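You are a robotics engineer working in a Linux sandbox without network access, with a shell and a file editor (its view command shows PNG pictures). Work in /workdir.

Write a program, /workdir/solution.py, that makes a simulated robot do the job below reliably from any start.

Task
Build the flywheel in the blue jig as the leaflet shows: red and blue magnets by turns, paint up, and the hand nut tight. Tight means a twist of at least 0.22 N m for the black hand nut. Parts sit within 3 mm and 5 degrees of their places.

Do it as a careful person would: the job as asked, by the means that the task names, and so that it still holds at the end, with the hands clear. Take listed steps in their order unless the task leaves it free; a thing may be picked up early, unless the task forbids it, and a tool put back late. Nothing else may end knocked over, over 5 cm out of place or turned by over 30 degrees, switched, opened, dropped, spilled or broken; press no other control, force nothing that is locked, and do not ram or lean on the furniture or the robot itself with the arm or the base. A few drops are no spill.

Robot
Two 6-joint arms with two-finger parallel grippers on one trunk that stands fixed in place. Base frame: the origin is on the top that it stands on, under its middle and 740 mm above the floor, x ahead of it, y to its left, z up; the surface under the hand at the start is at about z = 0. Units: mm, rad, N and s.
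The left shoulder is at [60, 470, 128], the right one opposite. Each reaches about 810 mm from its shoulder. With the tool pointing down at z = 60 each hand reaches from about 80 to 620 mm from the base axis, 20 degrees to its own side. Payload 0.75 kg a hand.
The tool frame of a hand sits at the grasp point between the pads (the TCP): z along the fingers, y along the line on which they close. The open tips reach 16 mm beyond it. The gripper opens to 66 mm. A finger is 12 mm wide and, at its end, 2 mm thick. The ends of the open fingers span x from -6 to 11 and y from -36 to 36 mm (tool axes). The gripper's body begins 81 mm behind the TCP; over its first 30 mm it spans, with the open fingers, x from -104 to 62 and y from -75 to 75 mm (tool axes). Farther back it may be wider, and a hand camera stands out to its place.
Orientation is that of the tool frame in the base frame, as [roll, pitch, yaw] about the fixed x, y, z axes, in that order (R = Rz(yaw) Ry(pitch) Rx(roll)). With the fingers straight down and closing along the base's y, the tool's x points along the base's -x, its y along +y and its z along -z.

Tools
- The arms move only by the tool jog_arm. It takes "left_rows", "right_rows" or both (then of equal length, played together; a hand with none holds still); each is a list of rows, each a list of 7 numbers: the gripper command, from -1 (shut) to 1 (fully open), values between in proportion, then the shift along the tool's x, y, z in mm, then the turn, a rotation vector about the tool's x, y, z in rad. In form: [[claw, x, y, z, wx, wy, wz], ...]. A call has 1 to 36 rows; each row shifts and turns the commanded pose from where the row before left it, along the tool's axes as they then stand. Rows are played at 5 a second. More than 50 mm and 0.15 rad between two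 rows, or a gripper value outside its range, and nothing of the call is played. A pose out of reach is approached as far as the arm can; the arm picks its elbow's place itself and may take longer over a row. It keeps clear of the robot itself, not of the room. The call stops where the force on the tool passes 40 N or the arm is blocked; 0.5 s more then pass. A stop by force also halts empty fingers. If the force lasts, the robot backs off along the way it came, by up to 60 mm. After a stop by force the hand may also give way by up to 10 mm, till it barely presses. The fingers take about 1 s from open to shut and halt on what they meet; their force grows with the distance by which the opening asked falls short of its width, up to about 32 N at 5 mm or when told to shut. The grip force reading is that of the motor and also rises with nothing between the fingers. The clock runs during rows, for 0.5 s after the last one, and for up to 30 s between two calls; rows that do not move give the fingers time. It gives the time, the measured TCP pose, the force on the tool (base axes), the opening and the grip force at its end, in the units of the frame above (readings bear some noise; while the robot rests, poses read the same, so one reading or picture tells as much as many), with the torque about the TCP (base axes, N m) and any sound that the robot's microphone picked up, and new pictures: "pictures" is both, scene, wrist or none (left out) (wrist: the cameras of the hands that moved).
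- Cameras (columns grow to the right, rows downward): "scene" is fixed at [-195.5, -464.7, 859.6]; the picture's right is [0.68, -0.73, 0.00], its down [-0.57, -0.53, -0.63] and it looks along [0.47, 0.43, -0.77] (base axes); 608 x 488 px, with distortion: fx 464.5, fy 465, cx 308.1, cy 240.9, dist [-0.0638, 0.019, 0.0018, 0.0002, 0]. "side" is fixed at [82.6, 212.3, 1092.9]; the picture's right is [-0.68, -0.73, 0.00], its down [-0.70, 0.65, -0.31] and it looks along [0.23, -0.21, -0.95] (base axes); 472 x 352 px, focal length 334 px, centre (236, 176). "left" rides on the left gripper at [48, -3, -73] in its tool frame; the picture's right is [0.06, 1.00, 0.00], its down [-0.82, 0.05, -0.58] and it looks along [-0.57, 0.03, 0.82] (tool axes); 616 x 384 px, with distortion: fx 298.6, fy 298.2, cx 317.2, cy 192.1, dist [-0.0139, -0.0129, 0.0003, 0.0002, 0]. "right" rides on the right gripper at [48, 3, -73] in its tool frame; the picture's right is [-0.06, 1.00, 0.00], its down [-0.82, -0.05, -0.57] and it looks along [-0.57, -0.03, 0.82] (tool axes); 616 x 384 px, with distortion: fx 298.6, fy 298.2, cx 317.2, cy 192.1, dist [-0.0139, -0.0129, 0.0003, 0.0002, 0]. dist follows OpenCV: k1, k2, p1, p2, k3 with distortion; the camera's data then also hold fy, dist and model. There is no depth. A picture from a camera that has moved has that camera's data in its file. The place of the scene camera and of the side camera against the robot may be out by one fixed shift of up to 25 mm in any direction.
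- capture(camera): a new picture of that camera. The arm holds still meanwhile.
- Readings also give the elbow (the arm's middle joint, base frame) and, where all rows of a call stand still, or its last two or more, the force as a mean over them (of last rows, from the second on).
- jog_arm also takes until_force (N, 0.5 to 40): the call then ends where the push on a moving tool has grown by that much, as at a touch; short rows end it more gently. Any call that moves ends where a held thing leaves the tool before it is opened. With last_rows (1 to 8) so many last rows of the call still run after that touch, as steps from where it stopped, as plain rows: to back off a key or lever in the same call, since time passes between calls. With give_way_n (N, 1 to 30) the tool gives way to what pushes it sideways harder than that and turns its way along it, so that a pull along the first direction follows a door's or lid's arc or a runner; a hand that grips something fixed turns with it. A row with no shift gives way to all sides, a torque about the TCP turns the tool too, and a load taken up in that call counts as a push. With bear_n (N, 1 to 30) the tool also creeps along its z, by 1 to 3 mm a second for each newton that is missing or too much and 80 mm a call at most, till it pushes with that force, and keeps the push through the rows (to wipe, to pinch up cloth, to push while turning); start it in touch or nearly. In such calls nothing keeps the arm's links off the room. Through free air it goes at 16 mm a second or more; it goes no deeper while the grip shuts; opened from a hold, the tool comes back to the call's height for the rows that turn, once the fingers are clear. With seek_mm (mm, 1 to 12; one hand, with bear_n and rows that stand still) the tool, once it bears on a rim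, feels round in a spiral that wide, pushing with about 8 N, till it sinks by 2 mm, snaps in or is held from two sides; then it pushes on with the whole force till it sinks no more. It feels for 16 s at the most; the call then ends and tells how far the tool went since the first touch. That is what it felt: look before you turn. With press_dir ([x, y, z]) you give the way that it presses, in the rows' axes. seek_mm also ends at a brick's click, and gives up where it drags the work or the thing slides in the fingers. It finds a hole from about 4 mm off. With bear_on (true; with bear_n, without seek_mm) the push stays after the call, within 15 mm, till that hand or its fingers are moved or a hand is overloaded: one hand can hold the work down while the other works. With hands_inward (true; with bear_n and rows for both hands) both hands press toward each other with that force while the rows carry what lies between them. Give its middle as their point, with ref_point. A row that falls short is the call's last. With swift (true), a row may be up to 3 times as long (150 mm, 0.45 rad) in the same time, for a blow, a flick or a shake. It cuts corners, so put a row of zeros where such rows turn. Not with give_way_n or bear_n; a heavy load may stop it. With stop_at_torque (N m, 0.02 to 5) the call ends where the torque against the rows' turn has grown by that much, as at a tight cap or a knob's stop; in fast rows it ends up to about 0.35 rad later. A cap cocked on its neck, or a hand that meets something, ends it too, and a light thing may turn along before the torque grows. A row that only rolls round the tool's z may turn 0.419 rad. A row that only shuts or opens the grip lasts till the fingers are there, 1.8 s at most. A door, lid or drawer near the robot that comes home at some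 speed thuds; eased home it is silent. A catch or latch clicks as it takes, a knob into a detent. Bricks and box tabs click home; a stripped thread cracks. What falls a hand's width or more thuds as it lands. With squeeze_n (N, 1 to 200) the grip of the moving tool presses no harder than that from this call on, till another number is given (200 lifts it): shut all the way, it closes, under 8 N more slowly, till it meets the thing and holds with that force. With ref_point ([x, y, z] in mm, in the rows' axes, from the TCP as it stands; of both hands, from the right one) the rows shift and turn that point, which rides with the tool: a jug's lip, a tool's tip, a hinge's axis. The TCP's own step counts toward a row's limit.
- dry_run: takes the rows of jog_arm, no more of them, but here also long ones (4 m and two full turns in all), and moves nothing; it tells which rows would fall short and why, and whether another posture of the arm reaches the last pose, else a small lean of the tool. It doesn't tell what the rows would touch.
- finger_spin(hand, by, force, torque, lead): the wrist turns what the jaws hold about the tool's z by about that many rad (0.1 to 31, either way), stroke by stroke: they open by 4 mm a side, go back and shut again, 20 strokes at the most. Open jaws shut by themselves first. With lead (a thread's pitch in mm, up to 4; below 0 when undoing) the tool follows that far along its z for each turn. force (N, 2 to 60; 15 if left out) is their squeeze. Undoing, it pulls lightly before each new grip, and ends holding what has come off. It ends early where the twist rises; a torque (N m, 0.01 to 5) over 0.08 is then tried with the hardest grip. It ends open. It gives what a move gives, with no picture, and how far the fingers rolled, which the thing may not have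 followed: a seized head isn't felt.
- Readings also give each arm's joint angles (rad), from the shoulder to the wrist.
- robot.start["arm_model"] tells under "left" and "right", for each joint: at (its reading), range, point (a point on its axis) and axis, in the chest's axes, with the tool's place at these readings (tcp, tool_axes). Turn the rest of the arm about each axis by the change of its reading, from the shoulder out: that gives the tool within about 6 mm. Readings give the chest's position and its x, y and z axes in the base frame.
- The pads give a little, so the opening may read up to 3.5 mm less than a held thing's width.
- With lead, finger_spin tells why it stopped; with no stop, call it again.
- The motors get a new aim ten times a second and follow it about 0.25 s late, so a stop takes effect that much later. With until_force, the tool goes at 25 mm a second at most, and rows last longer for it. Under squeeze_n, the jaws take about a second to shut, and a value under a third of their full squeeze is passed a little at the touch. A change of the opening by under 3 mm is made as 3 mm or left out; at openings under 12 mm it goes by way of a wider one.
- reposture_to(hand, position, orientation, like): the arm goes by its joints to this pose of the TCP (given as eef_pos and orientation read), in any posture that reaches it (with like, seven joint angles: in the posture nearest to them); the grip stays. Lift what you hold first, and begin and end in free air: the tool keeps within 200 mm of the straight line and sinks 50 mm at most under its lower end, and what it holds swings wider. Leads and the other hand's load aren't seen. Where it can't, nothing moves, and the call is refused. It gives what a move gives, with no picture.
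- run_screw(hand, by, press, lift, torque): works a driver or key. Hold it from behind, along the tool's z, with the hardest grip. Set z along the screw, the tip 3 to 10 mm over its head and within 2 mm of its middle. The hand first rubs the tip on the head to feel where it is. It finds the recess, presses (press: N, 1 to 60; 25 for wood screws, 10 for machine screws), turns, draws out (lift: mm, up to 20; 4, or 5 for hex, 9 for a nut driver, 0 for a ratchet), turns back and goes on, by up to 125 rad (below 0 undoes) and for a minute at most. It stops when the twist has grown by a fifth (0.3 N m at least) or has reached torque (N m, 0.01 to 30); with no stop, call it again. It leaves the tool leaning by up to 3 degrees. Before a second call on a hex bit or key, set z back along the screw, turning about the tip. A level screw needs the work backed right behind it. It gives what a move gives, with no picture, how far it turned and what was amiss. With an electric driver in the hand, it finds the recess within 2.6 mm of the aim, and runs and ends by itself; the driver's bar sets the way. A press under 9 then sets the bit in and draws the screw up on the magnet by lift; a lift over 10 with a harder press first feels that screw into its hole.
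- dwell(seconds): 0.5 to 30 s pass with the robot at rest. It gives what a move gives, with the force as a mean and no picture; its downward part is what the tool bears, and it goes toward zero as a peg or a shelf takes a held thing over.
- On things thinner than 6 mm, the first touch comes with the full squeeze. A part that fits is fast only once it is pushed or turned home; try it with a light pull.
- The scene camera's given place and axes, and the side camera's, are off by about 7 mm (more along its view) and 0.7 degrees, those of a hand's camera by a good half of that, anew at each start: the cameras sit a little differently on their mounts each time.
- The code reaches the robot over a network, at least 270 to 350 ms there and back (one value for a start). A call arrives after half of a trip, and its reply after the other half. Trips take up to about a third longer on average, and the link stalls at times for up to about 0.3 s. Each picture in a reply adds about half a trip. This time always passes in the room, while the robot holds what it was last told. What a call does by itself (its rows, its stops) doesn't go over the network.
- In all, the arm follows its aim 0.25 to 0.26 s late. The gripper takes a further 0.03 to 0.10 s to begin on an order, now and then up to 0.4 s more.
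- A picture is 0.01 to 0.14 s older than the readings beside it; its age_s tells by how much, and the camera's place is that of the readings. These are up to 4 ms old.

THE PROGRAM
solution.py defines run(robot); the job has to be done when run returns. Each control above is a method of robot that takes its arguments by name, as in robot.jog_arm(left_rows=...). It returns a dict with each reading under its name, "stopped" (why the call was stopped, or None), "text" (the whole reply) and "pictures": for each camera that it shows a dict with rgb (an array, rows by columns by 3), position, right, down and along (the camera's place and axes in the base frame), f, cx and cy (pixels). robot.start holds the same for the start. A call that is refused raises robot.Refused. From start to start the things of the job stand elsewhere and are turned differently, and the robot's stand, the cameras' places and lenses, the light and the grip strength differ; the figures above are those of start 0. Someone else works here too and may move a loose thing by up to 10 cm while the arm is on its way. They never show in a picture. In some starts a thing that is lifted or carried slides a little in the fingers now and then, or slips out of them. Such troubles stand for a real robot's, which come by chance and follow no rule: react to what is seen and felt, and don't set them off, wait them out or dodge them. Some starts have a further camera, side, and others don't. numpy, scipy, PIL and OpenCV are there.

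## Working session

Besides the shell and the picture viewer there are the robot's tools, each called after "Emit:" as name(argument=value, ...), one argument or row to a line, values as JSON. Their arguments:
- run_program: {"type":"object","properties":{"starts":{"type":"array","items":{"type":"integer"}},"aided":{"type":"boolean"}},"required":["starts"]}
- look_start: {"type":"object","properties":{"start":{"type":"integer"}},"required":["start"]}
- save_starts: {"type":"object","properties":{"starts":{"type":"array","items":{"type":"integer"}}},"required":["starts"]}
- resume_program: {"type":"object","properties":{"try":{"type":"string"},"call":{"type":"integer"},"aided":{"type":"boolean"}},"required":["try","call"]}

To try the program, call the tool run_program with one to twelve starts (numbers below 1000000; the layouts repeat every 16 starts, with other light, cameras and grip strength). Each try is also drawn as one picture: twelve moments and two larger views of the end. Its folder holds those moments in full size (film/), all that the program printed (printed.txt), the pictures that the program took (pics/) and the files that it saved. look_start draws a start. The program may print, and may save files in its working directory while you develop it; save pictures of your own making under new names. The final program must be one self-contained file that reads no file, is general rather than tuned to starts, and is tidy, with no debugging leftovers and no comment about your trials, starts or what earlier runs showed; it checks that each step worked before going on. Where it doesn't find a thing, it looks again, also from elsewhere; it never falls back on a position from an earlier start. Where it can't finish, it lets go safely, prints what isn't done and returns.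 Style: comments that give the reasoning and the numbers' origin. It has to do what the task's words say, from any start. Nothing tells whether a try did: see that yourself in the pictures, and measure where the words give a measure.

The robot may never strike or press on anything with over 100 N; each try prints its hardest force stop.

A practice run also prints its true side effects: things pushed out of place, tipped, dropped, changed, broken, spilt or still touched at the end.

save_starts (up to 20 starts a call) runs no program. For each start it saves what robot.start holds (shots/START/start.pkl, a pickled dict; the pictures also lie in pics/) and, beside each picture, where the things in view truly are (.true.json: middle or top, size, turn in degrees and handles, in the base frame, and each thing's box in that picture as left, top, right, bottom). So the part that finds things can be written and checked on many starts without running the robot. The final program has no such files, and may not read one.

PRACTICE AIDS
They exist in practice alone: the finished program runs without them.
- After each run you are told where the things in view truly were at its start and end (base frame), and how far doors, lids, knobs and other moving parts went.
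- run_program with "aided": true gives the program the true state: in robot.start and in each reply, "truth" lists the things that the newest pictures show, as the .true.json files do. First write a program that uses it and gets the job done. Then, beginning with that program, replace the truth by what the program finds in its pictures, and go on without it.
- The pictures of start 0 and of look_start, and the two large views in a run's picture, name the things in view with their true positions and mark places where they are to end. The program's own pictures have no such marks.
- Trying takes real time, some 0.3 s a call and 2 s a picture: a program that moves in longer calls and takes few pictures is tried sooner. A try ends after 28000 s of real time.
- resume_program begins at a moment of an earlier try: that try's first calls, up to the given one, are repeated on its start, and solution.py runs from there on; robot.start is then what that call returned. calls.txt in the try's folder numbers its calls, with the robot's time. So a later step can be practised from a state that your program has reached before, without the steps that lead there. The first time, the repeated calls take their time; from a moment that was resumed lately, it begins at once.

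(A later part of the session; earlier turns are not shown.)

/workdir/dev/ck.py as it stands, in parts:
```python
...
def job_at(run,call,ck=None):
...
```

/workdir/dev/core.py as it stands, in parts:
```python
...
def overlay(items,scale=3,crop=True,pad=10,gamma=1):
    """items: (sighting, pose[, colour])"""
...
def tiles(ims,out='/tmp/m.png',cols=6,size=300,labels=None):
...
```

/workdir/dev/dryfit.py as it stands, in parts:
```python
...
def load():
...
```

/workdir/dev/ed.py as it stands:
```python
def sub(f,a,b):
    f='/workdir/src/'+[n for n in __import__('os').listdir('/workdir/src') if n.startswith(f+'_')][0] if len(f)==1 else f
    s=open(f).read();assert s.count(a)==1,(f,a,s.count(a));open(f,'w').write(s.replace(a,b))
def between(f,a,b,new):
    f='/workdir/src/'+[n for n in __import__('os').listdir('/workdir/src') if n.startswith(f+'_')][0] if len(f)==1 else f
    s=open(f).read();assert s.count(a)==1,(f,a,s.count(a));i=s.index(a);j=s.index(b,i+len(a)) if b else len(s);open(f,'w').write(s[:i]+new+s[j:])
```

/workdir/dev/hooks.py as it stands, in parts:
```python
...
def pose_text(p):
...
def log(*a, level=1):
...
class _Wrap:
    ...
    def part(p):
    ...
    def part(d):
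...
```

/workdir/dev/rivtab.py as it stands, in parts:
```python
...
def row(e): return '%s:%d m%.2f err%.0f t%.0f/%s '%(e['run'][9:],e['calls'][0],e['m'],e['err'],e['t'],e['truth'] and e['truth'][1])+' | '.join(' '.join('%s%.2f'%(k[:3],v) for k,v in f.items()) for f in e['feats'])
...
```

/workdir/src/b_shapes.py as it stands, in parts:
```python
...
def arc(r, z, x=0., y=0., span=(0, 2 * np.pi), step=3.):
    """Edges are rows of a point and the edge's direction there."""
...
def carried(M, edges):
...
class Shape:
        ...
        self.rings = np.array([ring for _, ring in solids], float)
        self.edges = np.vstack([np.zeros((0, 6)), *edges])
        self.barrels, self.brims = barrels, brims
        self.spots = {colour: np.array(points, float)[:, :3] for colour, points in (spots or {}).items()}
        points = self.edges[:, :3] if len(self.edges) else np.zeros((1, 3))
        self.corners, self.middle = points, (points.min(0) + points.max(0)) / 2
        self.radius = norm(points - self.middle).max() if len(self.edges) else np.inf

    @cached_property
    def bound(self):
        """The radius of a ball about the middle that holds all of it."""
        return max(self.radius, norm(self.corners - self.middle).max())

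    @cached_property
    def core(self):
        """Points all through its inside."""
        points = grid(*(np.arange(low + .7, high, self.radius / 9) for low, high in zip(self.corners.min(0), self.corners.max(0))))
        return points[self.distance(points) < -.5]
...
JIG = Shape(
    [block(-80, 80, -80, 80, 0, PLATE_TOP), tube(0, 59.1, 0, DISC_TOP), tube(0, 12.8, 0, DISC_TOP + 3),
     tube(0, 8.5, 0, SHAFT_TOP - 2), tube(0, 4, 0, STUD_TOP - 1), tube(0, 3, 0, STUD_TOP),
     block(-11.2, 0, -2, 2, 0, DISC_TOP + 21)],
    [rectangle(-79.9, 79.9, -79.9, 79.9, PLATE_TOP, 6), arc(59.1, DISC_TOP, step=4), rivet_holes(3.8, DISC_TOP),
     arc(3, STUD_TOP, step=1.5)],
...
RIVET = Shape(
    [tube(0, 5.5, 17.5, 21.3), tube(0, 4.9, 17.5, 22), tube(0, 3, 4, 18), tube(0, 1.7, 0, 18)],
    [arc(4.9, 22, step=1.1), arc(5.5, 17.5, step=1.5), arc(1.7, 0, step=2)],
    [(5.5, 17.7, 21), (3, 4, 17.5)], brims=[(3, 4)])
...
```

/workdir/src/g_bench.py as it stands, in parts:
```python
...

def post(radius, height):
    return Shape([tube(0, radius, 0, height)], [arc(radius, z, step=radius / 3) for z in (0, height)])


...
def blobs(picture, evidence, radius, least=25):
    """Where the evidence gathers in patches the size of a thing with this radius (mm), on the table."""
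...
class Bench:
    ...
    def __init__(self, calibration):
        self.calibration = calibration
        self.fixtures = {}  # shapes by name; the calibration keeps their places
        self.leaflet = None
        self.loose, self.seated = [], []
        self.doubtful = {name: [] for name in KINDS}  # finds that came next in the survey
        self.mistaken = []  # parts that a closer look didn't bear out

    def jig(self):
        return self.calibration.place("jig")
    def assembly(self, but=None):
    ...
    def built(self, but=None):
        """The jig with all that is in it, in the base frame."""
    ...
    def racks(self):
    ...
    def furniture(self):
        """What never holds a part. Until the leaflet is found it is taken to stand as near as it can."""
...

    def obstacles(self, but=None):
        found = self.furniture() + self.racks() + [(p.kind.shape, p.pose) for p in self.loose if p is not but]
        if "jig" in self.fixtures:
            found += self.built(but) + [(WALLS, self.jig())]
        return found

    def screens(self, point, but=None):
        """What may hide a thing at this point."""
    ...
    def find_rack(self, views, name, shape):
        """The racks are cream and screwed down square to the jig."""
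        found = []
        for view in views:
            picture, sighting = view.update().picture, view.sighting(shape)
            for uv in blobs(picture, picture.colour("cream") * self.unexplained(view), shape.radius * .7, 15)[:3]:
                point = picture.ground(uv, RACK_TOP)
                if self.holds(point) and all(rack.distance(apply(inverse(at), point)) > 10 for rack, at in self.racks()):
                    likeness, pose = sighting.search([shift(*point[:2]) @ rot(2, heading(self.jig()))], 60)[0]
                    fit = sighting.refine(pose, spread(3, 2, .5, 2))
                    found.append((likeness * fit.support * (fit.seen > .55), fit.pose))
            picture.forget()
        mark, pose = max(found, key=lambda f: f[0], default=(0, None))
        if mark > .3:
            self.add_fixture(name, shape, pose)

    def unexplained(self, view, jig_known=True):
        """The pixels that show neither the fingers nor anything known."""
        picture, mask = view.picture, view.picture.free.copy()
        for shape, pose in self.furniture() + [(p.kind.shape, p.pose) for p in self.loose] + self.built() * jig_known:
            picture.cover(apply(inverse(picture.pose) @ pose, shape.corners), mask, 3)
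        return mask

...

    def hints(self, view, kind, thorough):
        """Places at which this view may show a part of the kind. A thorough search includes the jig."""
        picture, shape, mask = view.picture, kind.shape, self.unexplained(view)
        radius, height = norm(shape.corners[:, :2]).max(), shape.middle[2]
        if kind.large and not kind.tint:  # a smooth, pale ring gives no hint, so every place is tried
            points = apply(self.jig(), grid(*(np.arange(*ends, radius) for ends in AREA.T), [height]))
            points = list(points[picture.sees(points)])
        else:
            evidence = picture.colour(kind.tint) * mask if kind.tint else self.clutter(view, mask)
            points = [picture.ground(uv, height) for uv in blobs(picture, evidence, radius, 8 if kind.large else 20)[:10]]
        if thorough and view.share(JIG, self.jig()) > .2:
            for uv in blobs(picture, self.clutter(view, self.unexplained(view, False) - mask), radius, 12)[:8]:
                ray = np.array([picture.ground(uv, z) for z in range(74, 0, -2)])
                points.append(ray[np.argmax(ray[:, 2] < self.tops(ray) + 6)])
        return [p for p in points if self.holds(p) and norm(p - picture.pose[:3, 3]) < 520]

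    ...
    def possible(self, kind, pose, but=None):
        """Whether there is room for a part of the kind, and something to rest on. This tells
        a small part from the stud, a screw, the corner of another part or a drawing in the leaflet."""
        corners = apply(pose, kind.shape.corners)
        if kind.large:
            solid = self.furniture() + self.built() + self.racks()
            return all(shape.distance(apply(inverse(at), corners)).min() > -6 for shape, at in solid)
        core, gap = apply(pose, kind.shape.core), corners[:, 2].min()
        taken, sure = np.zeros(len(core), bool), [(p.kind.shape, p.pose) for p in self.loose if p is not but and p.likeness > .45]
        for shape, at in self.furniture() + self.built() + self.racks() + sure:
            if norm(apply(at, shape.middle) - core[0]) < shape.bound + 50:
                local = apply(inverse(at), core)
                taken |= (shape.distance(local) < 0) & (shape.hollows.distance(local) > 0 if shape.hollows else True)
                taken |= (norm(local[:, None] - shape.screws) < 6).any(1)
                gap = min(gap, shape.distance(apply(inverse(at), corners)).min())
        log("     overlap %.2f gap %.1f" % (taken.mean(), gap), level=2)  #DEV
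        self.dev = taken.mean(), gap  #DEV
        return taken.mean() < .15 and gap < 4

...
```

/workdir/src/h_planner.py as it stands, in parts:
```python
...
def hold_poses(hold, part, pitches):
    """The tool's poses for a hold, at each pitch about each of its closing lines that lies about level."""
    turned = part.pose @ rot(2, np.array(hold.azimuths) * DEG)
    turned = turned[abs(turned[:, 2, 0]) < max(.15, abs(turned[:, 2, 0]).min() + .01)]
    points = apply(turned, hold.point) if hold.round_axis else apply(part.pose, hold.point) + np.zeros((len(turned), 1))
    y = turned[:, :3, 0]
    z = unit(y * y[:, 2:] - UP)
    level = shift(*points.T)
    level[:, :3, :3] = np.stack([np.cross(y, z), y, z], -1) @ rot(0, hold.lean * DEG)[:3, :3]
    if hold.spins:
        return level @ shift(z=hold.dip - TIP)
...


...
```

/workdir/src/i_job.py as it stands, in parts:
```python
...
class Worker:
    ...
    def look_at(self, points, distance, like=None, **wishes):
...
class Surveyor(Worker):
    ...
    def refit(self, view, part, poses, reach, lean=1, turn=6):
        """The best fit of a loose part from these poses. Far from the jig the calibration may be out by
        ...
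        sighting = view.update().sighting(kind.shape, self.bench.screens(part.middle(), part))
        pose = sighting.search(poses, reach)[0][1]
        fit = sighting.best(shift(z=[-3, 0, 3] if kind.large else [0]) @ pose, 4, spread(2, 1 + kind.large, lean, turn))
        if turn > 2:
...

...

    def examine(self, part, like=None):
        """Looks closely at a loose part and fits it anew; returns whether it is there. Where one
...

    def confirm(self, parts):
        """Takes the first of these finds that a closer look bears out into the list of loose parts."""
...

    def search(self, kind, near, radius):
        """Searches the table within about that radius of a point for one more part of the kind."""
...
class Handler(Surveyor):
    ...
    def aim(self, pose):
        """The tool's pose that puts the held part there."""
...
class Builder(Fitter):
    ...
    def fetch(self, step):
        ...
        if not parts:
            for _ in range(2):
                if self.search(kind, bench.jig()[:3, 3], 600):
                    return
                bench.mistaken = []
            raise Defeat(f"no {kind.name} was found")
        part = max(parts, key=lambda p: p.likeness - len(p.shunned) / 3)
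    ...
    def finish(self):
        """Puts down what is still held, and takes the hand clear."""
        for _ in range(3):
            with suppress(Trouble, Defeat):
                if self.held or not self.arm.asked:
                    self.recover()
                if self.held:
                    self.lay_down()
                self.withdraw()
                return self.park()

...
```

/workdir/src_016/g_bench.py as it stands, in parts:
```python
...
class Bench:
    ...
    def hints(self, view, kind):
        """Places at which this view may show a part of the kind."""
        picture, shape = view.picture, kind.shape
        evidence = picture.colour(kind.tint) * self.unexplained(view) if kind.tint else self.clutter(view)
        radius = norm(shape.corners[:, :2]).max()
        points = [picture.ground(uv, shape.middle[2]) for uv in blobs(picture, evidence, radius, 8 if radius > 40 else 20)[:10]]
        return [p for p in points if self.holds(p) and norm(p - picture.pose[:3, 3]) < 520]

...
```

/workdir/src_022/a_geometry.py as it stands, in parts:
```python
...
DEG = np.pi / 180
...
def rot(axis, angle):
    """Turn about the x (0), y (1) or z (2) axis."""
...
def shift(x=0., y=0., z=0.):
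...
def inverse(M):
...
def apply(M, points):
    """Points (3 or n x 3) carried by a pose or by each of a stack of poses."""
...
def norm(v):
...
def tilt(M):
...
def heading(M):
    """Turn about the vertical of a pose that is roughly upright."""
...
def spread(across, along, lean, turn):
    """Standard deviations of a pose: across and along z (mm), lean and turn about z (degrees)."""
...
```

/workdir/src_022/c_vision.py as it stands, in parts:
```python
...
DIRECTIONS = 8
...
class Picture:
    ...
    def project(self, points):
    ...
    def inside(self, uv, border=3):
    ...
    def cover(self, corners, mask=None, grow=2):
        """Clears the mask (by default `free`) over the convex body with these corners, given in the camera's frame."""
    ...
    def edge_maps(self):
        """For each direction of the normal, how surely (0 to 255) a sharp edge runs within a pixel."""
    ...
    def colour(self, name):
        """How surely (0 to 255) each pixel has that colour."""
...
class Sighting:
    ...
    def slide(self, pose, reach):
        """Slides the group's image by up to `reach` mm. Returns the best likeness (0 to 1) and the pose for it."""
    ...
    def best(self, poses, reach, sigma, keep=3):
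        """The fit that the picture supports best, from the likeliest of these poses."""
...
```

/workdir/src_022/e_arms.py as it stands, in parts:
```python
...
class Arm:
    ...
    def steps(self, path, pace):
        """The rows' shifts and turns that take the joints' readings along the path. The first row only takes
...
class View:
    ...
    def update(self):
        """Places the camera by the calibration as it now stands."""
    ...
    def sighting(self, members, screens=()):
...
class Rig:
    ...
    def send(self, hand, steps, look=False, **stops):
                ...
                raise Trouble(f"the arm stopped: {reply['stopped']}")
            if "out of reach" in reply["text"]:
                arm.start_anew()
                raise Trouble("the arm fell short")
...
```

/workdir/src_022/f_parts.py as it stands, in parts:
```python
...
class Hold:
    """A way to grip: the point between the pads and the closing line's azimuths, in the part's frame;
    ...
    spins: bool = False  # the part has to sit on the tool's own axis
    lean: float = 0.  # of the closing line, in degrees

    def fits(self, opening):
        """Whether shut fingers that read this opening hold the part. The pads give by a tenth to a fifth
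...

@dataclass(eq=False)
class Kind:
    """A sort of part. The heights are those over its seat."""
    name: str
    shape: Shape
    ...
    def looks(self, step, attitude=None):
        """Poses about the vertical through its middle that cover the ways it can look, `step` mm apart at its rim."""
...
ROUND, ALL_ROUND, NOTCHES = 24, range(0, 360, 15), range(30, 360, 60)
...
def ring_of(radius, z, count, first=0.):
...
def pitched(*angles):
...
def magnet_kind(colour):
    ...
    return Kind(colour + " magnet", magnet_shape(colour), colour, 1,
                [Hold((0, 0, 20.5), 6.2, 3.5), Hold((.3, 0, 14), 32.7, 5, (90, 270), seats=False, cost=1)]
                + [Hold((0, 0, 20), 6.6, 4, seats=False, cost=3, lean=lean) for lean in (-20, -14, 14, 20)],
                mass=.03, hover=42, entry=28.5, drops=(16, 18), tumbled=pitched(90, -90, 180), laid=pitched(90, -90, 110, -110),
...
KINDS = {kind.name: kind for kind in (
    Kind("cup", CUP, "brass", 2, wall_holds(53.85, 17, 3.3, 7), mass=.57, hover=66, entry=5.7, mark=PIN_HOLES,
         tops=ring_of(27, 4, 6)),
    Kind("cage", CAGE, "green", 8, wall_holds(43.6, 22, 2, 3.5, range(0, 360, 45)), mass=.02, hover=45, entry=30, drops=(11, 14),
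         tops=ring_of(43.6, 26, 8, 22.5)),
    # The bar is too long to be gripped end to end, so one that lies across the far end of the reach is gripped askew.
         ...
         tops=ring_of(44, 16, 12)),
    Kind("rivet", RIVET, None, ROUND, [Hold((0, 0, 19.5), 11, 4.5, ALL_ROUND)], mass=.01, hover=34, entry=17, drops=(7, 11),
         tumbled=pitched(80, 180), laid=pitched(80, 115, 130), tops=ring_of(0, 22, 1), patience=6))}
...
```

```bash
cd /workdir/dev; export OMP_NUM_THREADS=1; python3 - <<'E'
from rivtab import *
good=[e for e in real if e['err']<7 and e['m']>.13]
def S(e): return [f['inside']-f['ring'] for f in e['feats']]
print('real',np.sort([min(S(e)) for e in good])[:20])
print('false',np.sort([min(S(e)) for e in false])[::-1][:30])
print('false first view',np.sort([S(e)[0] for e in false])[::-1][:40])
print('real first',np.sort([S(e)[0] for e in good])[:20])
for e in false:
    if min(S(e))>.06: print(row(e))
E
```

```text
153 170
real [0.03 0.06 0.06 0.06 0.11 0.15 0.15 0.15 0.17 0.18 0.18 0.18 0.2  0.2  0.21 0.21 0.21 0.22 0.22 0.23]
false [0.3  0.18 0.14 0.13 0.12 0.11 0.1  0.1  0.09 0.09 0.08 0.08 0.08 0.07 0.07 0.07 0.07 0.07 0.07 0.07 0.06 0.06 0.06 0.06 0.05 0.05 0.05 0.05 0.05 0.05]
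false first view [0.53 0.28 0.22 0.21 0.19 0.19 0.18 0.18 0.18 0.17 0.17 0.17 0.17 0.17 0.16 0.16 0.16 0.15 0.15 0.15 0.15 0.14 0.14 0.14 0.14 0.14 0.14 0.14 0.13 0.13 0.13 0.13 0.13 0.12 0.11 0.11 0.11 0.11 0.11
 0.1 ]
real first [0.06 0.07 0.15 0.17 0.18 0.21 0.22 0.23 0.23 0.24 0.24 0.24 0.24 0.25 0.25 0.25 0.26 0.26 0.27 0.27]
110:203 m0.09 err346 t62/80 ins0.13 rin0.02 rin0.11 fre0.77 sat0.35 val0.57 hi1.15 lo0.49 lik0.25 sup0.19 | ins0.11 rin0.04 rin0.16 fre0.80 sat0.38 val0.65 hi1.02 lo0.60 lik0.17 sup0.11
110:210 m0.24 err271 t159/80 ins0.26 rin0.19 rin0.35 fre0.42 sat0.06 val0.58 hi1.38 lo0.36 lik0.61 sup0.81 | ins0.17 rin0.08 rin0.32 fre0.28 sat0.08 val0.43 hi1.67 lo0.14 lik0.23 sup0.00
96:128 m0.17 err116 t62/77 ins0.18 rin0.05 rin0.09 fre0.41 sat0.21 val0.64 hi1.26 lo0.57 lik0.38 sup0.41 | ins0.15 rin0.01 rin0.07 fre0.33 sat0.26 val0.56 hi0.83 lo0.43 lik0.41 sup0.55
96:161 m0.53 err1 t179/180 ins0.62 rin0.09 rin0.12 fre0.95 sat0.11 val0.48 hi0.81 lo0.33 lik0.76 sup0.75 | ins0.39 rin0.09 rin0.26 fre0.67 sat0.38 val0.40 hi0.72 lo0.19 lik0.79 sup0.81
96:194 m0.21 err131 t63/180 ins0.27 rin0.13 rin0.17 fre0.52 sat0.03 val0.86 hi1.26 lo0.68 lik0.55 sup0.63 | ins0.13 rin0.06 rin0.15 fre0.40 sat0.04 val0.94 hi1.15 lo0.63 lik0.20 sup0.29
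96:200 m0.21 err178 t82/80 ins0.14 rin0.03 rin0.09 fre0.50 sat0.06 val0.39 hi0.88 lo0.22 lik0.25 sup0.04 | ins0.23 rin0.04 rin0.05 fre0.58 sat0.04 val0.55 hi1.04 lo0.46 lik0.52 sup0.52
96:212 m0.17 err163 t89/0 ins0.23 rin0.11 rin0.18 fre0.48 sat0.03 val0.91 hi1.35 lo0.53 lik0.40 sup0.36 | ins0.26 rin0.19 rin0.23 fre0.62 sat0.03 val0.79 hi0.96 lo0.53 lik0.43 sup0.42
112:180 m0.14 err599 t84/0 ins0.36 rin0.25 rin0.25 fre0.86 sat0.02 val0.89 hi0.97 lo0.52 lik0.40 sup0.40 | ins0.41 rin0.29 rin0.30 fre1.00 sat0.01 val1.00 hi1.06 lo0.59 lik0.46 sup0.34
112:183 m0.21 err287 t179/0 ins0.21 rin0.04 rin0.10 fre0.53 sat0.44 val0.67 hi0.76 lo0.29 lik0.50 sup0.49 | ins0.12 rin0.05 rin0.13 fre0.27 sat0.40 val0.38 hi0.70 lo0.13 lik0.43 sup0.43
112:189 m0.19 err95 t80/0 ins0.21 rin0.15 rin0.20 fre0.54 sat0.05 val0.92 hi1.03 lo0.61 lik0.59 sup0.56 | ins0.12 rin0.05 rin0.11 fre0.61 sat0.04 val0.99 hi1.08 lo0.78 lik0.11 sup0.15
114:149 m0.16 err165 t178/61 ins0.17 rin0.08 rin0.17 fre0.45 sat0.06 val0.91 hi1.09 lo0.66 lik0.25 sup0.30 | ins0.16 rin0.07 rin0.14 fre0.46 sat0.05 val0.94 hi1.46 lo0.55 lik0.20 sup0.10
114:171 m0.16 err135 t62/61 ins0.13 rin0.05 rin0.10 fre0.42 sat0.65 val0.99 hi1.04 lo0.62 lik0.47 sup0.42 | ins0.21 rin0.09 rin0.15 fre0.34 sat0.61 val0.93 hi1.04 lo0.45 lik0.44 sup0.50
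114:294 m0.16 err460 t83/61 ins0.25 rin0.16 rin0.14 fre0.88 sat0.03 val1.16 hi1.21 lo0.91 lik0.39 sup0.30 | ins0.18 rin0.09 rin0.13 fre0.68 sat0.01 val0.93 hi0.96 lo0.62 lik0.58 sup0.53
97:154 m0.21 err216 t82/80 ins0.29 rin0.13 rin0.19 fre0.52 sat0.09 val0.72 hi1.15 lo0.57 lik0.50 sup0.40 | ins0.13 rin0.07 rin0.18 fre0.40 sat0.04 val0.82 hi1.00 lo0.58 lik0.30 sup0.20
99:138 m0.08 err348 t180/0 ins0.39 rin0.30 rin0.29 fre0.84 sat0.02 val0.93 hi1.09 lo0.61 lik0.29 sup0.34 | ins0.43 rin0.36 rin0.31 fre0.96 sat0.01 val0.77 hi0.90 lo0.52 lik0.28 sup0.30
99:174 m0.13 err515 t64/0 ins0.14 rin0.01 rin0.08 fre0.60 sat0.34 val0.56 hi0.96 lo0.47 lik0.11 sup0.13 | ins0.13 rin0.06 rin0.22 fre0.76 sat0.38 val0.52 hi0.70 lo0.43 lik0.17 sup0.16
99:299 m0.20 err240 t178/80 ins0.26 rin0.17 rin0.23 fre0.53 sat0.05 val0.80 hi1.07 lo0.67 lik0.31 sup0.50 | ins0.17 rin0.07 rin0.17 fre0.46 sat0.03 val0.98 hi1.10 lo0.81 lik0.19 sup0.41
125:124 m0.19 err217 t0/0 ins0.17 rin0.01 rin0.23 fre0.23 sat0.11 val0.75 hi1.72 lo0.28 lik0.41 sup0.75 | ins0.21 rin0.10 rin0.25 fre0.34 sat0.10 val0.78 hi1.40 lo0.46 lik0.09 sup0.28
125:128 m0.18 err92 t86/0 ins0.31 rin0.14 rin0.16 fre0.95 sat0.02 val0.93 hi1.10 lo0.60 lik0.60 sup0.56 | ins0.45 rin0.18 rin0.22 fre0.98 sat0.02 val1.01 hi1.06 lo0.57 lik0.38 sup0.40
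125:209 m0.28 err218 t178/0 ins0.18 rin0.04 rin0.25 fre0.31 sat0.07 val0.53 hi0.86 lo0.39 lik0.42 sup0.66 | ins0.23 rin0.07 rin0.26 fre0.28 sat0.10 val0.62 hi1.01 lo0.38 lik0.34 sup0.74
125:249 m0.19 err218 t0/0 ins0.19 rin0.01 rin0.22 fre0.25 sat0.10 val0.63 hi1.60 lo0.28 lik0.51 sup0.82 | ins0.18 rin0.06 rin0.32 fre0.36 sat0.11 val0.61 hi1.25 lo0.24 lik0.30 sup0.39
125:257 m0.15 err209 t1/0 ins0.17 rin0.05 rin0.32 fre0.38 sat0.09 val0.54 hi1.53 lo0.16 lik0.42 sup0.50 | ins0.14 rin0.08 rin0.33 fre0.40 sat0.06 val0.43 hi0.60 lo0.21 lik0.26 sup0.21
125:302 m0.21 err78 t62/0 ins0.22 rin0.15 rin0.15 fre1.00 sat0.02 val0.83 hi1.00 lo0.63 lik0.50 sup0.44 | ins0.26 rin0.16 rin0.20 fre1.00 sat0.02 val0.83 hi1.02 lo0.66 lik0.51 sup0.48
```

```bash
cd /workdir/dev; export OMP_NUM_THREADS=1; python3 - <<'E'
from ck import *
E=sum((pickle.load(open(f'rivfit{h}.pkl','rb')) for h in (0,1)),[])
for e in E:
    if e['truth'] and e['d']<18 and 50<e['truth'][1]<70:
        print(e['run'],e['calls'],e['truth'])
        for g,f in zip(e['G'],e['F']): print('   %.2f w%.2f'%g[:2],pose_text(g[2]),apply(g[2],RIVET.middle),g[3],np.array(g[4]),'-> %.2f'%f[0],pose_text(f[1]))
E
```

```text
018_start98 [125, 126] (array([ 227.78, -338.78,    7.  ]), 61, -152.0)
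   0.38 w0.90 (223.5 -338.1 26.6 t179.5 h-137.9) [ 223.5  -338.04   15.61] True [0.  2.5] -> 0.13 (218.9 -333.2 26.8 t179.6 h175.7)
   0.31 w0.80 (226.8 -338.3 26.6 t167.4 h37.7) [ 224.39 -338.1    15.81] True [0.   3.28] -> 0.16 (222.6 -334.6 26.3 t166.7 h37.4)
   0.26 w0.90 (216.8 -335.9 0.9 t62.4 h3.5) [ 226.49 -335.29    6.04] True [ 0.09 -0.8 ] -> 0.27 (218.6 -339.4 0.6 t62.7 h5.0)
   0.25 w0.90 (214.6 -335.8 6.3 t79.1 h2.7) [ 225.34 -335.31    8.36] True [ 0.04 -0.79] -> 0.20 (212.3 -337.2 6.6 t78.9 h4.4)
   0.36 w0.90 (233.6 -337.1 22.1 t179.6 h155.3) [ 233.63 -337.05   11.1 ] False [ 0.47 -0.44] -> 0.11 (232.7 -335.5 22.4 t179.6 h38.3)
   0.32 w0.90 (215.6 -337.9 6.1 t62.0 h-1.1) [ 225.32 -338.05   11.27] False [0.   4.48] -> 0.40 (211.5 -336.0 5.2 t62.1 h-0.8)
018_start98 [128, 129] (array([ 227.78, -338.78,    7.  ]), 61, -152.0)
   0.35 w0.90 (217.7 -338.3 1.2 t61.9 h-2.1) [ 227.43 -338.69    6.38] True [ 0.11 -0.39] -> 0.44 (217.7 -337.8 1.2 t61.1 h-1.5)
   0.17 w0.90 (241.6 -349.2 7.2 t80.6 h116.6) [ 236.72 -339.48    9.07] True [ 0.13 -0.26] -> 0.14 (241.6 -353.6 7.1 t80.9 h118.2)
   0.15 w1.00 (224.4 -335.0 0.2 t0.3 h-0.0) [ 224.41 -335.03   11.17] True [0.   0.16] -> 0.10 (219.8 -340.3 0.3 t0.6 h-0.0)
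   0.13 w0.90 (234.2 -334.3 27.0 t179.8 h32.0) [ 234.18 -334.3    15.97] True [ 0.15 -0.05] -> 0.13 (234.3 -341.4 26.6 t179.4 h-121.0)
   0.36 w0.80 (229.3 -332.5 1.0 t44.4 h-0.9) [ 237.   -332.58    8.88] False [0.19 0.04] -> 0.15 (230.8 -339.8 0.8 t43.5 h-0.9)
   0.33 w0.90 (213.6 -336.5 5.9 t61.8 h-0.2) [ 223.25 -336.57   11.11] False [0.   4.35] -> 0.43 (216.2 -339.9 5.2 t61.6 h-1.2)
022_start114 [198, 199] (array([ 226.58, -338.63,    7.  ]), 61, -152.0)
   0.16 w1.00 (227.1 -336.7 -0.2 t0.1 h0.1) [ 227.13 -336.71   10.8 ] True [ 0.  -0.2] -> 0.07 (231.2 -343.0 -0.3 t0.5 h0.1)
   0.14 w0.85 (227.1 -336.7 -0.2 t0.1 h0.1) [ 227.13 -336.71   10.8 ] True [ 0.  -0.2] -> 0.07 (231.2 -343.0 -0.3 t0.5 h0.1)
   0.22 w0.90 (233.0 -359.6 2.3 t80.7 h92.4) [ 232.56 -348.72    4.09] False [ 0.59 -2.41] -> 0.17 (233.3 -359.5 2.4 t80.8 h92.2)
   0.21 w0.80 (230.6 -337.8 21.9 t168.2 h49.0) [ 231.67 -335.81   11.12] False [ 0.42 -1.35] -> 0.08 (233.7 -336.1 22.1 t169.4 h47.1)
022_start114 [364, 365] (array([ 226.58, -338.63,    7.  ]), 61, -152.0)
   0.25 w0.80 (227.4 -318.7 2.4 t76.7 h-89.2) [ 226.03 -329.35    4.95] True [ 0.  -0.1] -> 0.09 (227.7 -323.1 2.3 t78.8 h-88.0)
   0.20 w0.90 (227.4 -318.5 2.4 t79.6 h-95.4) [ 226.35 -329.3     4.41] True [ 0.01 -0.96] -> 0.09 (227.6 -322.8 2.1 t80.0 h-94.6)
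   0.19 w0.90 (216.6 -337.0 0.6 t61.7 h-6.1) [ 226.17 -338.05    5.87] True [ 0.12 -0.86] -> 0.30 (216.9 -337.6 0.6 t60.0 h-3.6)
   0.18 w0.80 (216.9 -337.1 0.2 t60.1 h-15.3) [ 226.36 -338.05    5.75] True [ 0.13 -1.07] -> 0.34 (217.6 -337.1 -0.4 t56.8 h-15.2)
022_start114 [381, 382] (array([ 226.58, -338.63,    7.  ]), 61, -152.0)
   0.15 w1.00 (237.3 -337.0 4.8 t0.4 h-0.0) [ 237.23 -337.05   15.81] True [ 0.12 -0.21] -> 0.06 (231.0 -331.1 5.2 t0.2 h-0.0)
   0.25 w0.90 (216.7 -337.3 2.3 t80.2 h-0.5) [ 227.56 -337.37    4.17] False [ 0.51 -2.4 ] -> 0.22 (217.1 -340.1 2.0 t79.5 h-3.6)
   0.24 w0.80 (215.8 -337.3 4.9 t89.6 h-7.6) [ 226.75 -337.39    5.04] False [ 0.47 -2.46] -> 0.22 (221.2 -339.7 5.0 t90.2 h-6.9)
```

```bash
cd /workdir/dev; export OMP_NUM_THREADS=1; python3 - <<'E'
from ck import *
kind=KINDS['rivet'];ims=[];lab=[]
true=shift(217,-338,.8)@rot(2,-2*DEG)@rot(1,61*DEG)
for n in (191,196,197,198,199,255,296,364,365,381,382):
    j=job_at('022_start114',n);v=j.rig.view.update();P=apply(true,RIVET.middle)
    s=v.sighting(RIVET,j.bench.screens(P));l,p=s.slide(true,3);f=s.best([p],2,spread(2,1,1,6))
    r=s.search(shift(*P[:2])@kind.looks(5,rot(1,62*DEG)),16,keep=8)
    print(n,'at truth: lik %.2f'%l,'mark %.2f'%f.mark,pose_text(f.pose),j.bench.possible(kind,f.pose),np.array(j.bench.dev),'| search',[('%.2f'%a,int(norm(apply(b,RIVET.middle)-P)),int(heading(b)/DEG),int(j.bench.possible(kind,b))) for a,b in r[:6]])
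    ims.append(overlay([(s,f.pose)],8));lab.append(str(n))
tiles(ims,cols=6,labels=lab)
print(len(kind.looks(5,rot(1,62*DEG))),[pose_text(p) for _,p in j.bench.racks()])
E
```

```text
191 at truth: lik 0.52 mark 0.29 (217.0 -337.8 1.3 t60.5 h-1.8) True [0.11 0.15] | search [('0.53', 0, 0, 1), ('0.45', 15, -144, 0), ('0.42', 14, -168, 0), ('0.40', 9, -23, 0), ('0.39', 13, -120, 0), ('0.38', 5, 48, 0)]
196 at truth: lik 0.71 mark 0.43 (216.8 -338.2 0.2 t60.6 h-4.8) True [ 0.12 -0.98] | search [('0.71', 0, 0, 1), ('0.50', 2, -23, 1), ('0.46', 1, 24, 1), ('0.44', 13, 144, 0), ('0.43', 6, 96, 0), ('0.42', 10, -144, 0)]
197 at truth: lik 0.45 mark 0.18 (216.9 -336.4 1.0 t61.0 h-2.6) True [ 0.13 -0.25] | search [('0.47', 12, 0, 0), ('0.46', 15, -168, 0), ('0.43', 7, -23, 0), ('0.42', 12, 24, 0), ('0.41', 10, 96, 0), ('0.37', 8, -96, 1)]
198 at truth: lik 0.42 mark 0.17 (216.6 -333.5 0.5 t61.6 h-6.2) True [ 0.12 -0.93] | search [('0.49', 15, -168, 0), ('0.48', 8, 0, 0), ('0.44', 7, 96, 0), ('0.42', 4, 24, 0), ('0.41', 8, -23, 0), ('0.37', 13, 168, 0)]
199 at truth: lik 0.65 mark 0.35 (215.8 -336.2 0.9 t62.2 h-9.7) True [ 0.09 -0.81] | search [('0.61', 1, 0, 1), ('0.42', 13, 144, 0), ('0.41', 10, -144, 0), ('0.40', 11, -120, 1), ('0.40', 3, -23, 1), ('0.40', 15, 168, 0)]
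255 at truth: lik 0.57 mark 0.27 (216.8 -337.7 1.1 t60.0 h-0.5) True [ 0.11 -0.12] | search [('0.55', 0, 0, 1), ('0.52', 9, 119, 0), ('0.48', 12, 96, 1), ('0.47', 14, -144, 0), ('0.44', 14, -168, 0), ('0.40', 11, 144, 0)]
296 at truth: lik 0.57 mark 0.30 (216.5 -337.2 0.4 t60.7 h-0.8) True [ 0.11 -0.78] | search [('0.56', 0, 0, 1), ('0.49', 10, 96, 0), ('0.44', 16, -168, 0), ('0.42', 11, 24, 0), ('0.42', 10, 119, 0), ('0.41', 14, -144, 0)]
364 at truth: lik 0.57 mark 0.22 (216.8 -337.1 0.3 t60.8 h-6.0) True [ 0.13 -0.91] | search [('0.54', 0, 0, 1), ('0.43', 9, 168, 0), ('0.42', 11, -96, 1), ('0.40', 9, 119, 0), ('0.39', 11, -144, 0), ('0.37', 7, 96, 0)]
365 at truth: lik 0.62 mark 0.33 (216.9 -338.0 0.8 t60.3 h-0.9) True [ 0.12 -0.38] | search [('0.60', 0, 0, 1), ('0.52', 12, 96, 1), ('0.51', 10, 119, 0), ('0.48', 3, -23, 0), ('0.47', 14, -168, 0), ('0.46', 14, -144, 0)]
381 at truth: lik 0.52 mark 0.18 (219.9 -337.2 0.8 t61.4 h-1.3) False [ 0.32 -0.6 ] | search [('0.53', 2, 0, 0), ('0.44', 10, 96, 0), ('0.42', 4, -23, 0), ('0.40', 6, 119, 0), ('0.39', 18, -168, 0), ('0.37', 17, 168, 0)]
382 at truth: lik 0.57 mark 0.26 (217.7 -339.4 -0.3 t60.5 h-4.0) False [ 0.15 -1.47] | search [('0.55', 0, 0, 1), ('0.46', 8, 119, 0), ('0.44', 11, -120, 1), ('0.43', 6, -96, 0), ('0.41', 10, 144, 0), ('0.38', 13, 168, 0)]
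15 ['(322.5 -380.2 0.0 t0.0 h-0.2)', '(337.9 -524.4 0.0 t0.0 h-0.2)']
```

View /tmp/m.png

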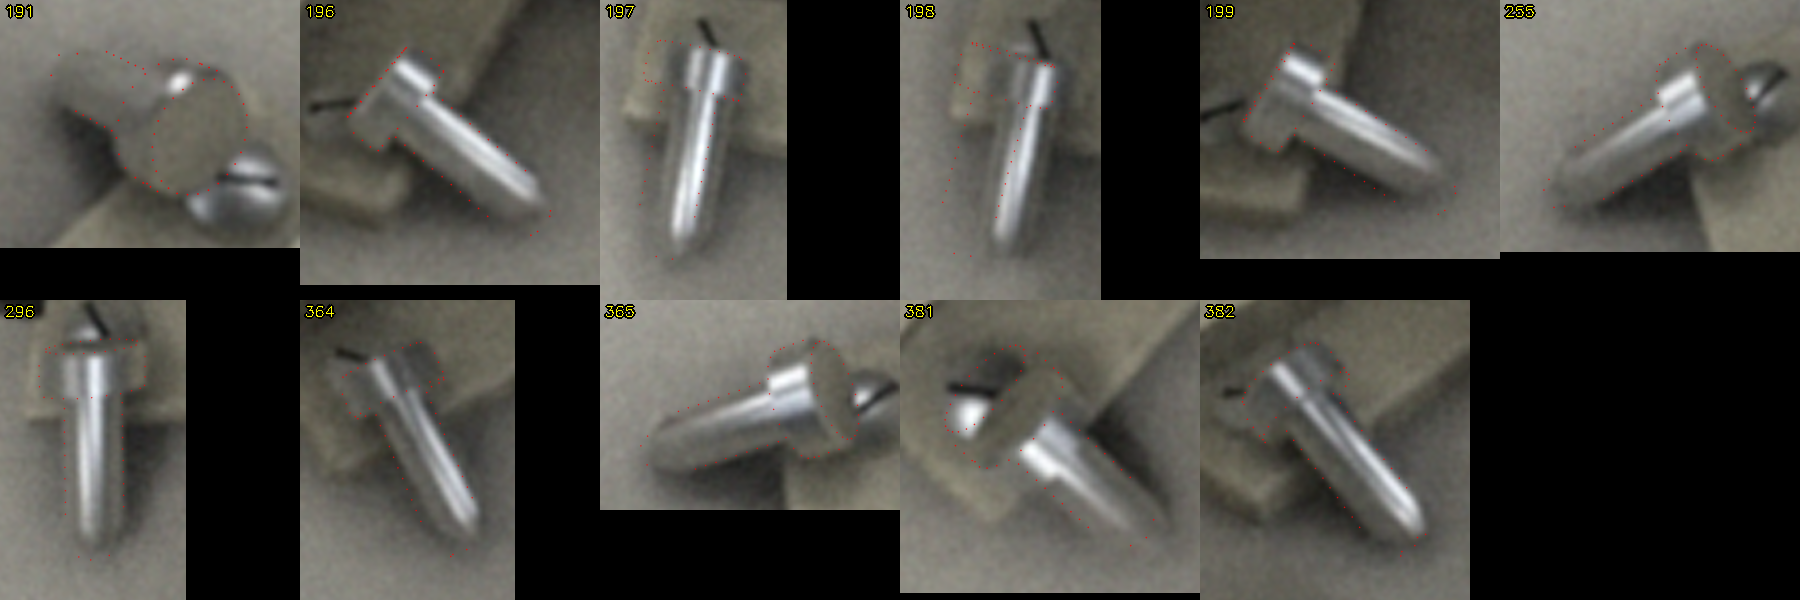

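```bash
cd /workdir/dev; export OMP_NUM_THREADS=1; python3 - <<'E'
from ed import *
# shortfall
sub('e','''            if "out of reach" in reply["text"]:
''','''            # A wrist that is wound up by a twist is also reported as short of its aim.
            if "out of reach" in reply["text"] and norm(steps[:, :3]).sum() > 3:
''')
# holds along the part's axis
sub('f','''    lean: float = 0.  # of the closing line, in degrees
''','''    lean: float = 0.  # of the closing line, in degrees
    endwise: bool = False  # the closing line is the part's z, which frees one that lies close by something
''')
sub('h','''    turned = part.pose @ rot(2, np.array(hold.azimuths) * DEG)
''','''    turned = part.pose @ rot(1, 90 * DEG * hold.endwise) @ rot(2, np.array(hold.azimuths) * DEG)
''')
sub('f','''                [Hold((0, 0, 20.5), 6.2, 3.5), Hold((.3, 0, 14), 32.7, 5, (90, 270), seats=False, cost=1)]
''','''                [Hold((0, 0, 20.5), 6.2, 3.5), Hold((.3, 0, 14), 32.7, 5, (90, 270), seats=False, cost=1),
                 Hold((0, 0, 12), 24, 5, seats=False, cost=2, endwise=True)]
''')
between('f','''    Kind("rivet", RIVET''','''

@dataclass(eq=False)
class Part''','''    # A rivet lies at 80 degrees on the level, and at 62 with its head on a rack's flange.
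    Kind("rivet", RIVET, None, ROUND, [Hold((0, 0, 19.5), 11, 4.5, ALL_ROUND), Hold((0, 0, 11), 22, 4, seats=False, cost=4, endwise=True)],
         mass=.01, hover=34, entry=17, drops=(7, 11), tumbled=pitched(80, 62, 180), laid=pitched(80, 115, 130),
         tops=ring_of(0, 22, 1), patience=6))}
''')
between('g','''    def unexplained(self, view, jig_known=True):''','''    def hints(''','''    def unexplained(self, view, but=None):
        """The pixels that show neither the fingers, nor the furniture or a loose part, nor a known edge or screw."""
        picture, mask = view.picture, view.picture.free.copy()
        picture.cover_all(self.furniture() + [(p.kind.shape, p.pose) for p in self.loose if p is not but], mask)
        for shape, pose in self.racks() + [(JIG, self.jig())]:
            for screw in shape.screws:
                picture.cover(apply(inverse(picture.pose) @ pose, arc(4.5, screw[2], *screw[:2])[:, :3]), mask, 1)
        for members, pose in self.racks() + [(self.assembly(), self.jig())]:
            edges = carried(pose, view.sighting(members).edges(pose))
            ends = picture.project(edges[:, None, :3] + edges[:, None, 3:] * [[-3.5], [3.5]])
            cv2.polylines(mask, list(ends[picture.inside(ends, -20).all(1)].round().astype(np.int32)), False, 0, 4)
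        return mask

    def standing_out(self, view, part, pose):
        """How much denser unexplained edges are on a small part in this pose than round it. Of 300 examples,
        rivets had 0.15 to 0.5, and edges of other things that passed for one mostly under 0.1."""
        picture, mask = view.picture, self.unexplained(view, part)
        corners, edges = apply(inverse(picture.pose) @ pose, part.kind.shape.corners), picture.clear_edges(picture.edge_maps)
        beyond = np.ones((3, *mask.shape), np.uint8)
        for area, margin in zip(beyond, (1.5, 2.5, 9)):
            picture.cover(corners, area, round(margin * picture.focal[0] / max(corners[0, 2], 50)))
        within, around = 1 - beyond[0], (beyond[1] - beyond[2]) * mask
        return (edges * within * mask).sum() / (within.sum() + 1) - (edges * around).sum() / (around.sum() + 20)

''')
sub('c','''    @cached_property
    def gradients(self):''','''    def cover_all(self, things, mask):
        for shape, pose in things:
            self.cover(apply(inverse(self.pose) @ pose, shape.corners), mask, 3)
        return mask

    @cached_property
    def gradients(self):''')
sub('c','''    @cached_property
    def hsv(self):''','''    def clear_edges(self, directions=slice(None)):
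        """How clearly (0 to 1) an edge of these directions stands out of the grain, which gives weak ones everywhere."""
        return cv2.subtract(self.edge_maps[directions].max(0), 70) / np.float32(185)

    def clutter(self, mask):
        """How surely (0 to 185) each pixel of the mask lies among edges of all directions."""
        mask = cv2.erode(mask, np.ones((3, 3)))
        pairs = [self.clear_edges(slice(k, k + 2)) * mask for k in range(0, DIRECTIONS, 2)]
        near = np.sort([cv2.GaussianBlur(cv2.dilate(pair, np.ones((5, 5))), (0, 0), 3) for pair in pairs], 0)
        return 185 * near[:2].mean(0) * mask

    @cached_property
    def hsv(self):''')
sub('g','picture.clear_edges(picture.edge_maps)','picture.clear_edges()')
between('g','''        picture, shape, mask = view.picture, kind.shape, self.unexplained(view)
''','''        radius, height''','''        picture, shape = view.picture, kind.shape
        known = self.furniture() + [(p.kind.shape, p.pose) for p in self.loose]
        table = picture.cover_all(known + self.built(), picture.free.copy())
''')
sub('g','''picture.colour(kind.tint) * mask if kind.tint else self.clutter(view, mask)''','''picture.colour(kind.tint) * table if kind.tint else picture.clutter(self.unexplained(view) * table)''')
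sub('g','''blobs(picture, self.clutter(view, self.unexplained(view, False) - mask), radius, 12)''','''blobs(picture, picture.clutter(self.unexplained(view) * (1 - table)), radius, 12)''')
sub('g','''            for uv in blobs(picture, picture.colour("cream") * self.unexplained(view), shape.radius * .7, 15)[:3]:''','''            for uv in blobs(picture, picture.colour("cream") * self.table(view), shape.radius * .7, 15)[:3]:''')
sub('g','''        picture, shape = view.picture, kind.shape
        known = self.furniture() + [(p.kind.shape, p.pose) for p in self.loose]
        table = picture.cover_all(known + self.built(), picture.free.copy())
''','''        picture, shape, table = view.picture, kind.shape, self.table(view)
''')
sub('g','''    def unexplained(self, view, but=None):
        """The pixels that show neither the fingers, nor the furniture or a loose part, nor a known edge or screw."""
        picture, mask = view.picture, view.picture.free.copy()
        picture.cover_all(self.furniture() + [(p.kind.shape, p.pose) for p in self.loose if p is not but], mask)
''','''    def table(self, view):
        """The pixels that show the table and the racks, and whatever hasn't been found on them."""
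        return view.picture.beside(self.furniture() + self.strewn() + self.built())

    def unexplained(self, view, but=None):
        """The same with the jig, but without the edges and screws that are known to be there."""
        picture, mask = view.picture, view.picture.beside(self.furniture() + self.strewn(but))
''')
sub('c','''    def cover_all(self, things, mask):
        for shape, pose in things:
''','''    def beside(self, things):
        """The free pixels that show none of these things."""
        mask = self.free.copy()
        for shape, pose in things:
''')
sub('g','''    def obstacles(self, but=None):
        found = self.furniture() + self.racks() + [(p.kind.shape, p.pose) for p in self.loose if p is not but]
''','''    def strewn(self, but=None):
        return [(part.kind.shape, part.pose) for part in self.loose if part is not but]

    def obstacles(self, but=None):
        found = self.furniture() + self.racks() + self.strewn(but)
''')
sub('g','''(norm(local[:, None] - shape.screws) < 6).any(1)''','''(norm(local[:, None] - shape.screws) < 5).any(1)''')
sub('g','''return taken.mean() < .15 and gap < 4''','''return taken.mean() < .17 and gap < 4''')
E
grep -n "unexplained\|clutter" ../src/*.py | cut -c1-170
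```

```text
../src/c_vision.py:128:    def clutter(self, mask):
../src/d_calibration.py:15:    # What the model leaves unexplained in the place of a camera.
../src/e_arms.py:35:        [.8, 1.5, 2.5, .8, 1.8, 1.2]])  # what is left unexplained after a slow move
../src/g_bench.py:208:    def unexplained(self, view, but=None):
../src/g_bench.py:221:        """How much denser unexplained edges are on a small part in this pose than round it. Of 300 examples,
../src/g_bench.py:223:        picture, mask = view.picture, self.unexplained(view, part)
../src/g_bench.py:239:            evidence = picture.colour(kind.tint) * table if kind.tint else picture.clutter(self.unexplained(view) * table)
../src/g_bench.py:242:            for uv in blobs(picture, picture.clutter(self.unexplained(view) * (1 - table)), radius, 12)[:8]:
```

```bash
cd /workdir/dev; export OMP_NUM_THREADS=1; python3 - <<'E'
from ed import *
sub('i','''        pose = sighting.search(poses, reach)[0][1]
        fit = sighting.best(shift(z=[-3''','''        found = [pose for _, pose in sighting.search(poses, reach, keep=5)]
        pose = next((pose for pose in found if self.bench.possible(kind, pose, part)), found[0])
        fit = sighting.best(shift(z=[-3''')
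between('i','''    def examine(self, part, like=None):''','''    def confirm(''','''    def rating(self, view, part, fit):
        """How surely a fit shows a loose part. A rivet mirrors what is round it, so it has no colour
        and a faint outline, which counts only as far as it stands alone."""
        mark = fit.mark * self.bench.possible(part.kind, fit.pose, part)
        if mark and part.kind.name == "rivet":
            mark *= np.clip(self.bench.standing_out(view, part, fit.pose) / .18, .25, 1.1)
        return mark

    def examine(self, part, like=None):
        """Looks closely at a loose part and fits it anew; returns whether it is there. Where one
        view leaves a doubt, a second one settles it, as a wrong guess has the wrong parallax."""
        distance, least, guesses = 125 + part.kind.shape.radius, self.bench.least_marks[part.kind.name], []
        view = self.look_at(part.middle(), distance, like, but=part)
        for fit, weight in self.guesses(view, part):
            guesses.append((self.rating(view, part, fit) * weight, weight, fit.pose))
            if weight == 1 and guesses[-1][0] > .45:
                part.pose, part.likeness = fit.pose, 1 + fit.mark
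                return True
        guesses = sorted((guess for guess in guesses if guess[0] > .7 * least), key=lambda guess: -guess[0])[:4]
        if not guesses:
            return False
        middle = apply(guesses[0][2], part.kind.shape.middle)
        view = self.look_at(middle, distance, but=part, slant=25 * DEG, unlike=[view.picture.pose])
        fits = [self.refit(view, part, [pose], 2.5, 1 if weight > .8 else 3, 2) for _, weight, pose in guesses]
        marks = [np.sqrt(first * self.rating(view, part, fit) * weight) for (first, weight, _), fit in zip(guesses, fits)]
        log("   marks", np.array(marks))  #DEV
        if max(marks) > least:
            part.pose, part.likeness = fits[np.argmax(marks)].pose, 1 + max(marks)
        return max(marks) > least

''')
sub('g','''        self.mistaken = []  # parts that a closer look didn't bear out
''','''        self.mistaken = []  # parts that a closer look didn't bear out
        self.least_marks = dict.fromkeys(KINDS, .15)  # that a closer look has to give
''')
sub('i','''            for _ in range(2):
                if self.search(kind, bench.jig()[:3, 3], 600):
                    return
                bench.mistaken = []
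''','''            for _ in range(3):
                if self.search(kind, bench.jig()[:3, 3], 600):
                    return
                # It has to be somewhere, so what was turned down gets another chance, with less asked of it.
                bench.mistaken = []
                bench.least_marks[kind.name] = max(.8 * bench.least_marks[kind.name], .09)
''')
E
cat > rivre.py <<'E'
"""replays examine on recorded views"""
from ck import *
E=pickle.load(open('rivev.pkl','rb'));half=int(sys.argv[1]);kind=KINDS['rivet'];out=[]
runs=sorted({e['run'] for e in E})[half::2]
class Second(Exception): pass
for e in E:
    if e['run'] not in runs: continue
    j=job_at(e['run'],e['calls'][0]);P=apply(e['pose'],RIVET.middle);views=[j.rig.view]+[job_at(e['run'],n).rig.view for n in e['calls'][1:2]]
    j.bench.loose=[p for p in j.bench.loose if not(p.kind is kind and norm(p.middle()-P)<15)]
    def look(*a,**k):
        if not views: raise Second
        return views.pop(0)
    j.look_at=look;part=Part(kind,e['pose'])
    try: ok=j.examine(part)
    except Second: ok='2nd'
    out.append(dict(e,ok=ok,new=part.likeness-1,t=tilt(part.pose)/DEG,err=norm(part.middle()-e['truth'][0]) if e['truth'] else 99))
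pickle.dump(out,open(f'rivre{half}.pkl','wb'))
E
time (python3 rivre.py 0 & python3 rivre.py 1; wait); cat > rivre2.py <<'E'
import pickle,numpy as np,collections
E=sum((pickle.load(open(f'/workdir/dev/rivre{h}.pkl','rb')) for h in (0,1)),[])
real=[e for e in E if e['d']<18];false=[e for e in E if e['d']>=18]
print('real',collections.Counter(str(e['ok']) for e in real),'false',collections.Counter(str(e['ok']) for e in false))
row=lambda e:print('  ',e['run'][9:],e['calls'],e['ok'],'old %.2f new %.2f err %.0f t %.0f'%(e['mark'],e['new'],e['err'],e['t']),e['truth'] and e['truth'][1])
[row(e) for e in real if not e['ok'] or e['ok']!='2nd' and (e['new']<.22 or abs(e['t']-e['truth'][1])>12)];print();[row(e) for e in false if e['ok'] and e['ok']!='2nd']
E
python3 rivre2.py
```

```text
real Counter({'True': 188, 'False': 4, '2nd': 2}) false Counter({'False': 228, 'True': 15, '2nd': 11})
   100 [73, 74] False old 0.12 new 0.00 err 1 t 0 0
   96 [133, 135] True old 0.22 new 0.25 err 4 t 1 180
   96 [153, 154] False old 0.34 new 0.00 err 17 t 0 77
   96 [174, 175] True old 0.65 new 0.33 err 18 t 79 180
   114 [57, 58] False old 0.07 new 0.00 err 1 t 0 0
   114 [198, 199] False old 0.10 new 0.00 err 5 t 0 61
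   114 [381, 382] True old 0.10 new 0.21 err 2 t 84 61
   125 [118, 119] True old 0.18 new 0.17 err 1 t 1 0
   125 [294, 295] True old 0.20 new 0.20 err 1 t 0 0

   110 [187, 188] True old 0.43 new 0.44 err 273 t 0 80
   110 [210, 211] True old 0.40 new 0.20 err 271 t 159 80
   110 [221, 222] True old 0.45 new 0.20 err 266 t 1 80
   96 [161, 162] True old 0.58 new 0.58 err 1 t 179 180
   96 [189, 190] True old 0.27 new 0.17 err 121 t 80 180
   96 [194, 195] True old 0.20 new 0.16 err 131 t 63 180
   96 [200, 201] True old 0.21 new 0.19 err 178 t 82 80
   114 [196, 197] True old 0.09 new 0.26 err 3 t 61 61
   126 [156, 157] True old 0.33 new 0.16 err 50 t 80 80
   126 [162, 163] True old 0.31 new 0.16 err 48 t 89 80
   115 [182, 183] True old 0.29 new 0.32 err 415 t 179 0
   125 [128, 129] True old 0.17 new 0.19 err 92 t 86 0
   125 [245, 246] True old 0.23 new 0.21 err 227 t 174 0
   125 [249, 250] True old 0.19 new 0.20 err 218 t 0 0
   125 [302, 303] True old 0.15 new 0.15 err 92 t 80 0
real	2m7.928s
user	4m2.029s
sys	0m5.141s
```

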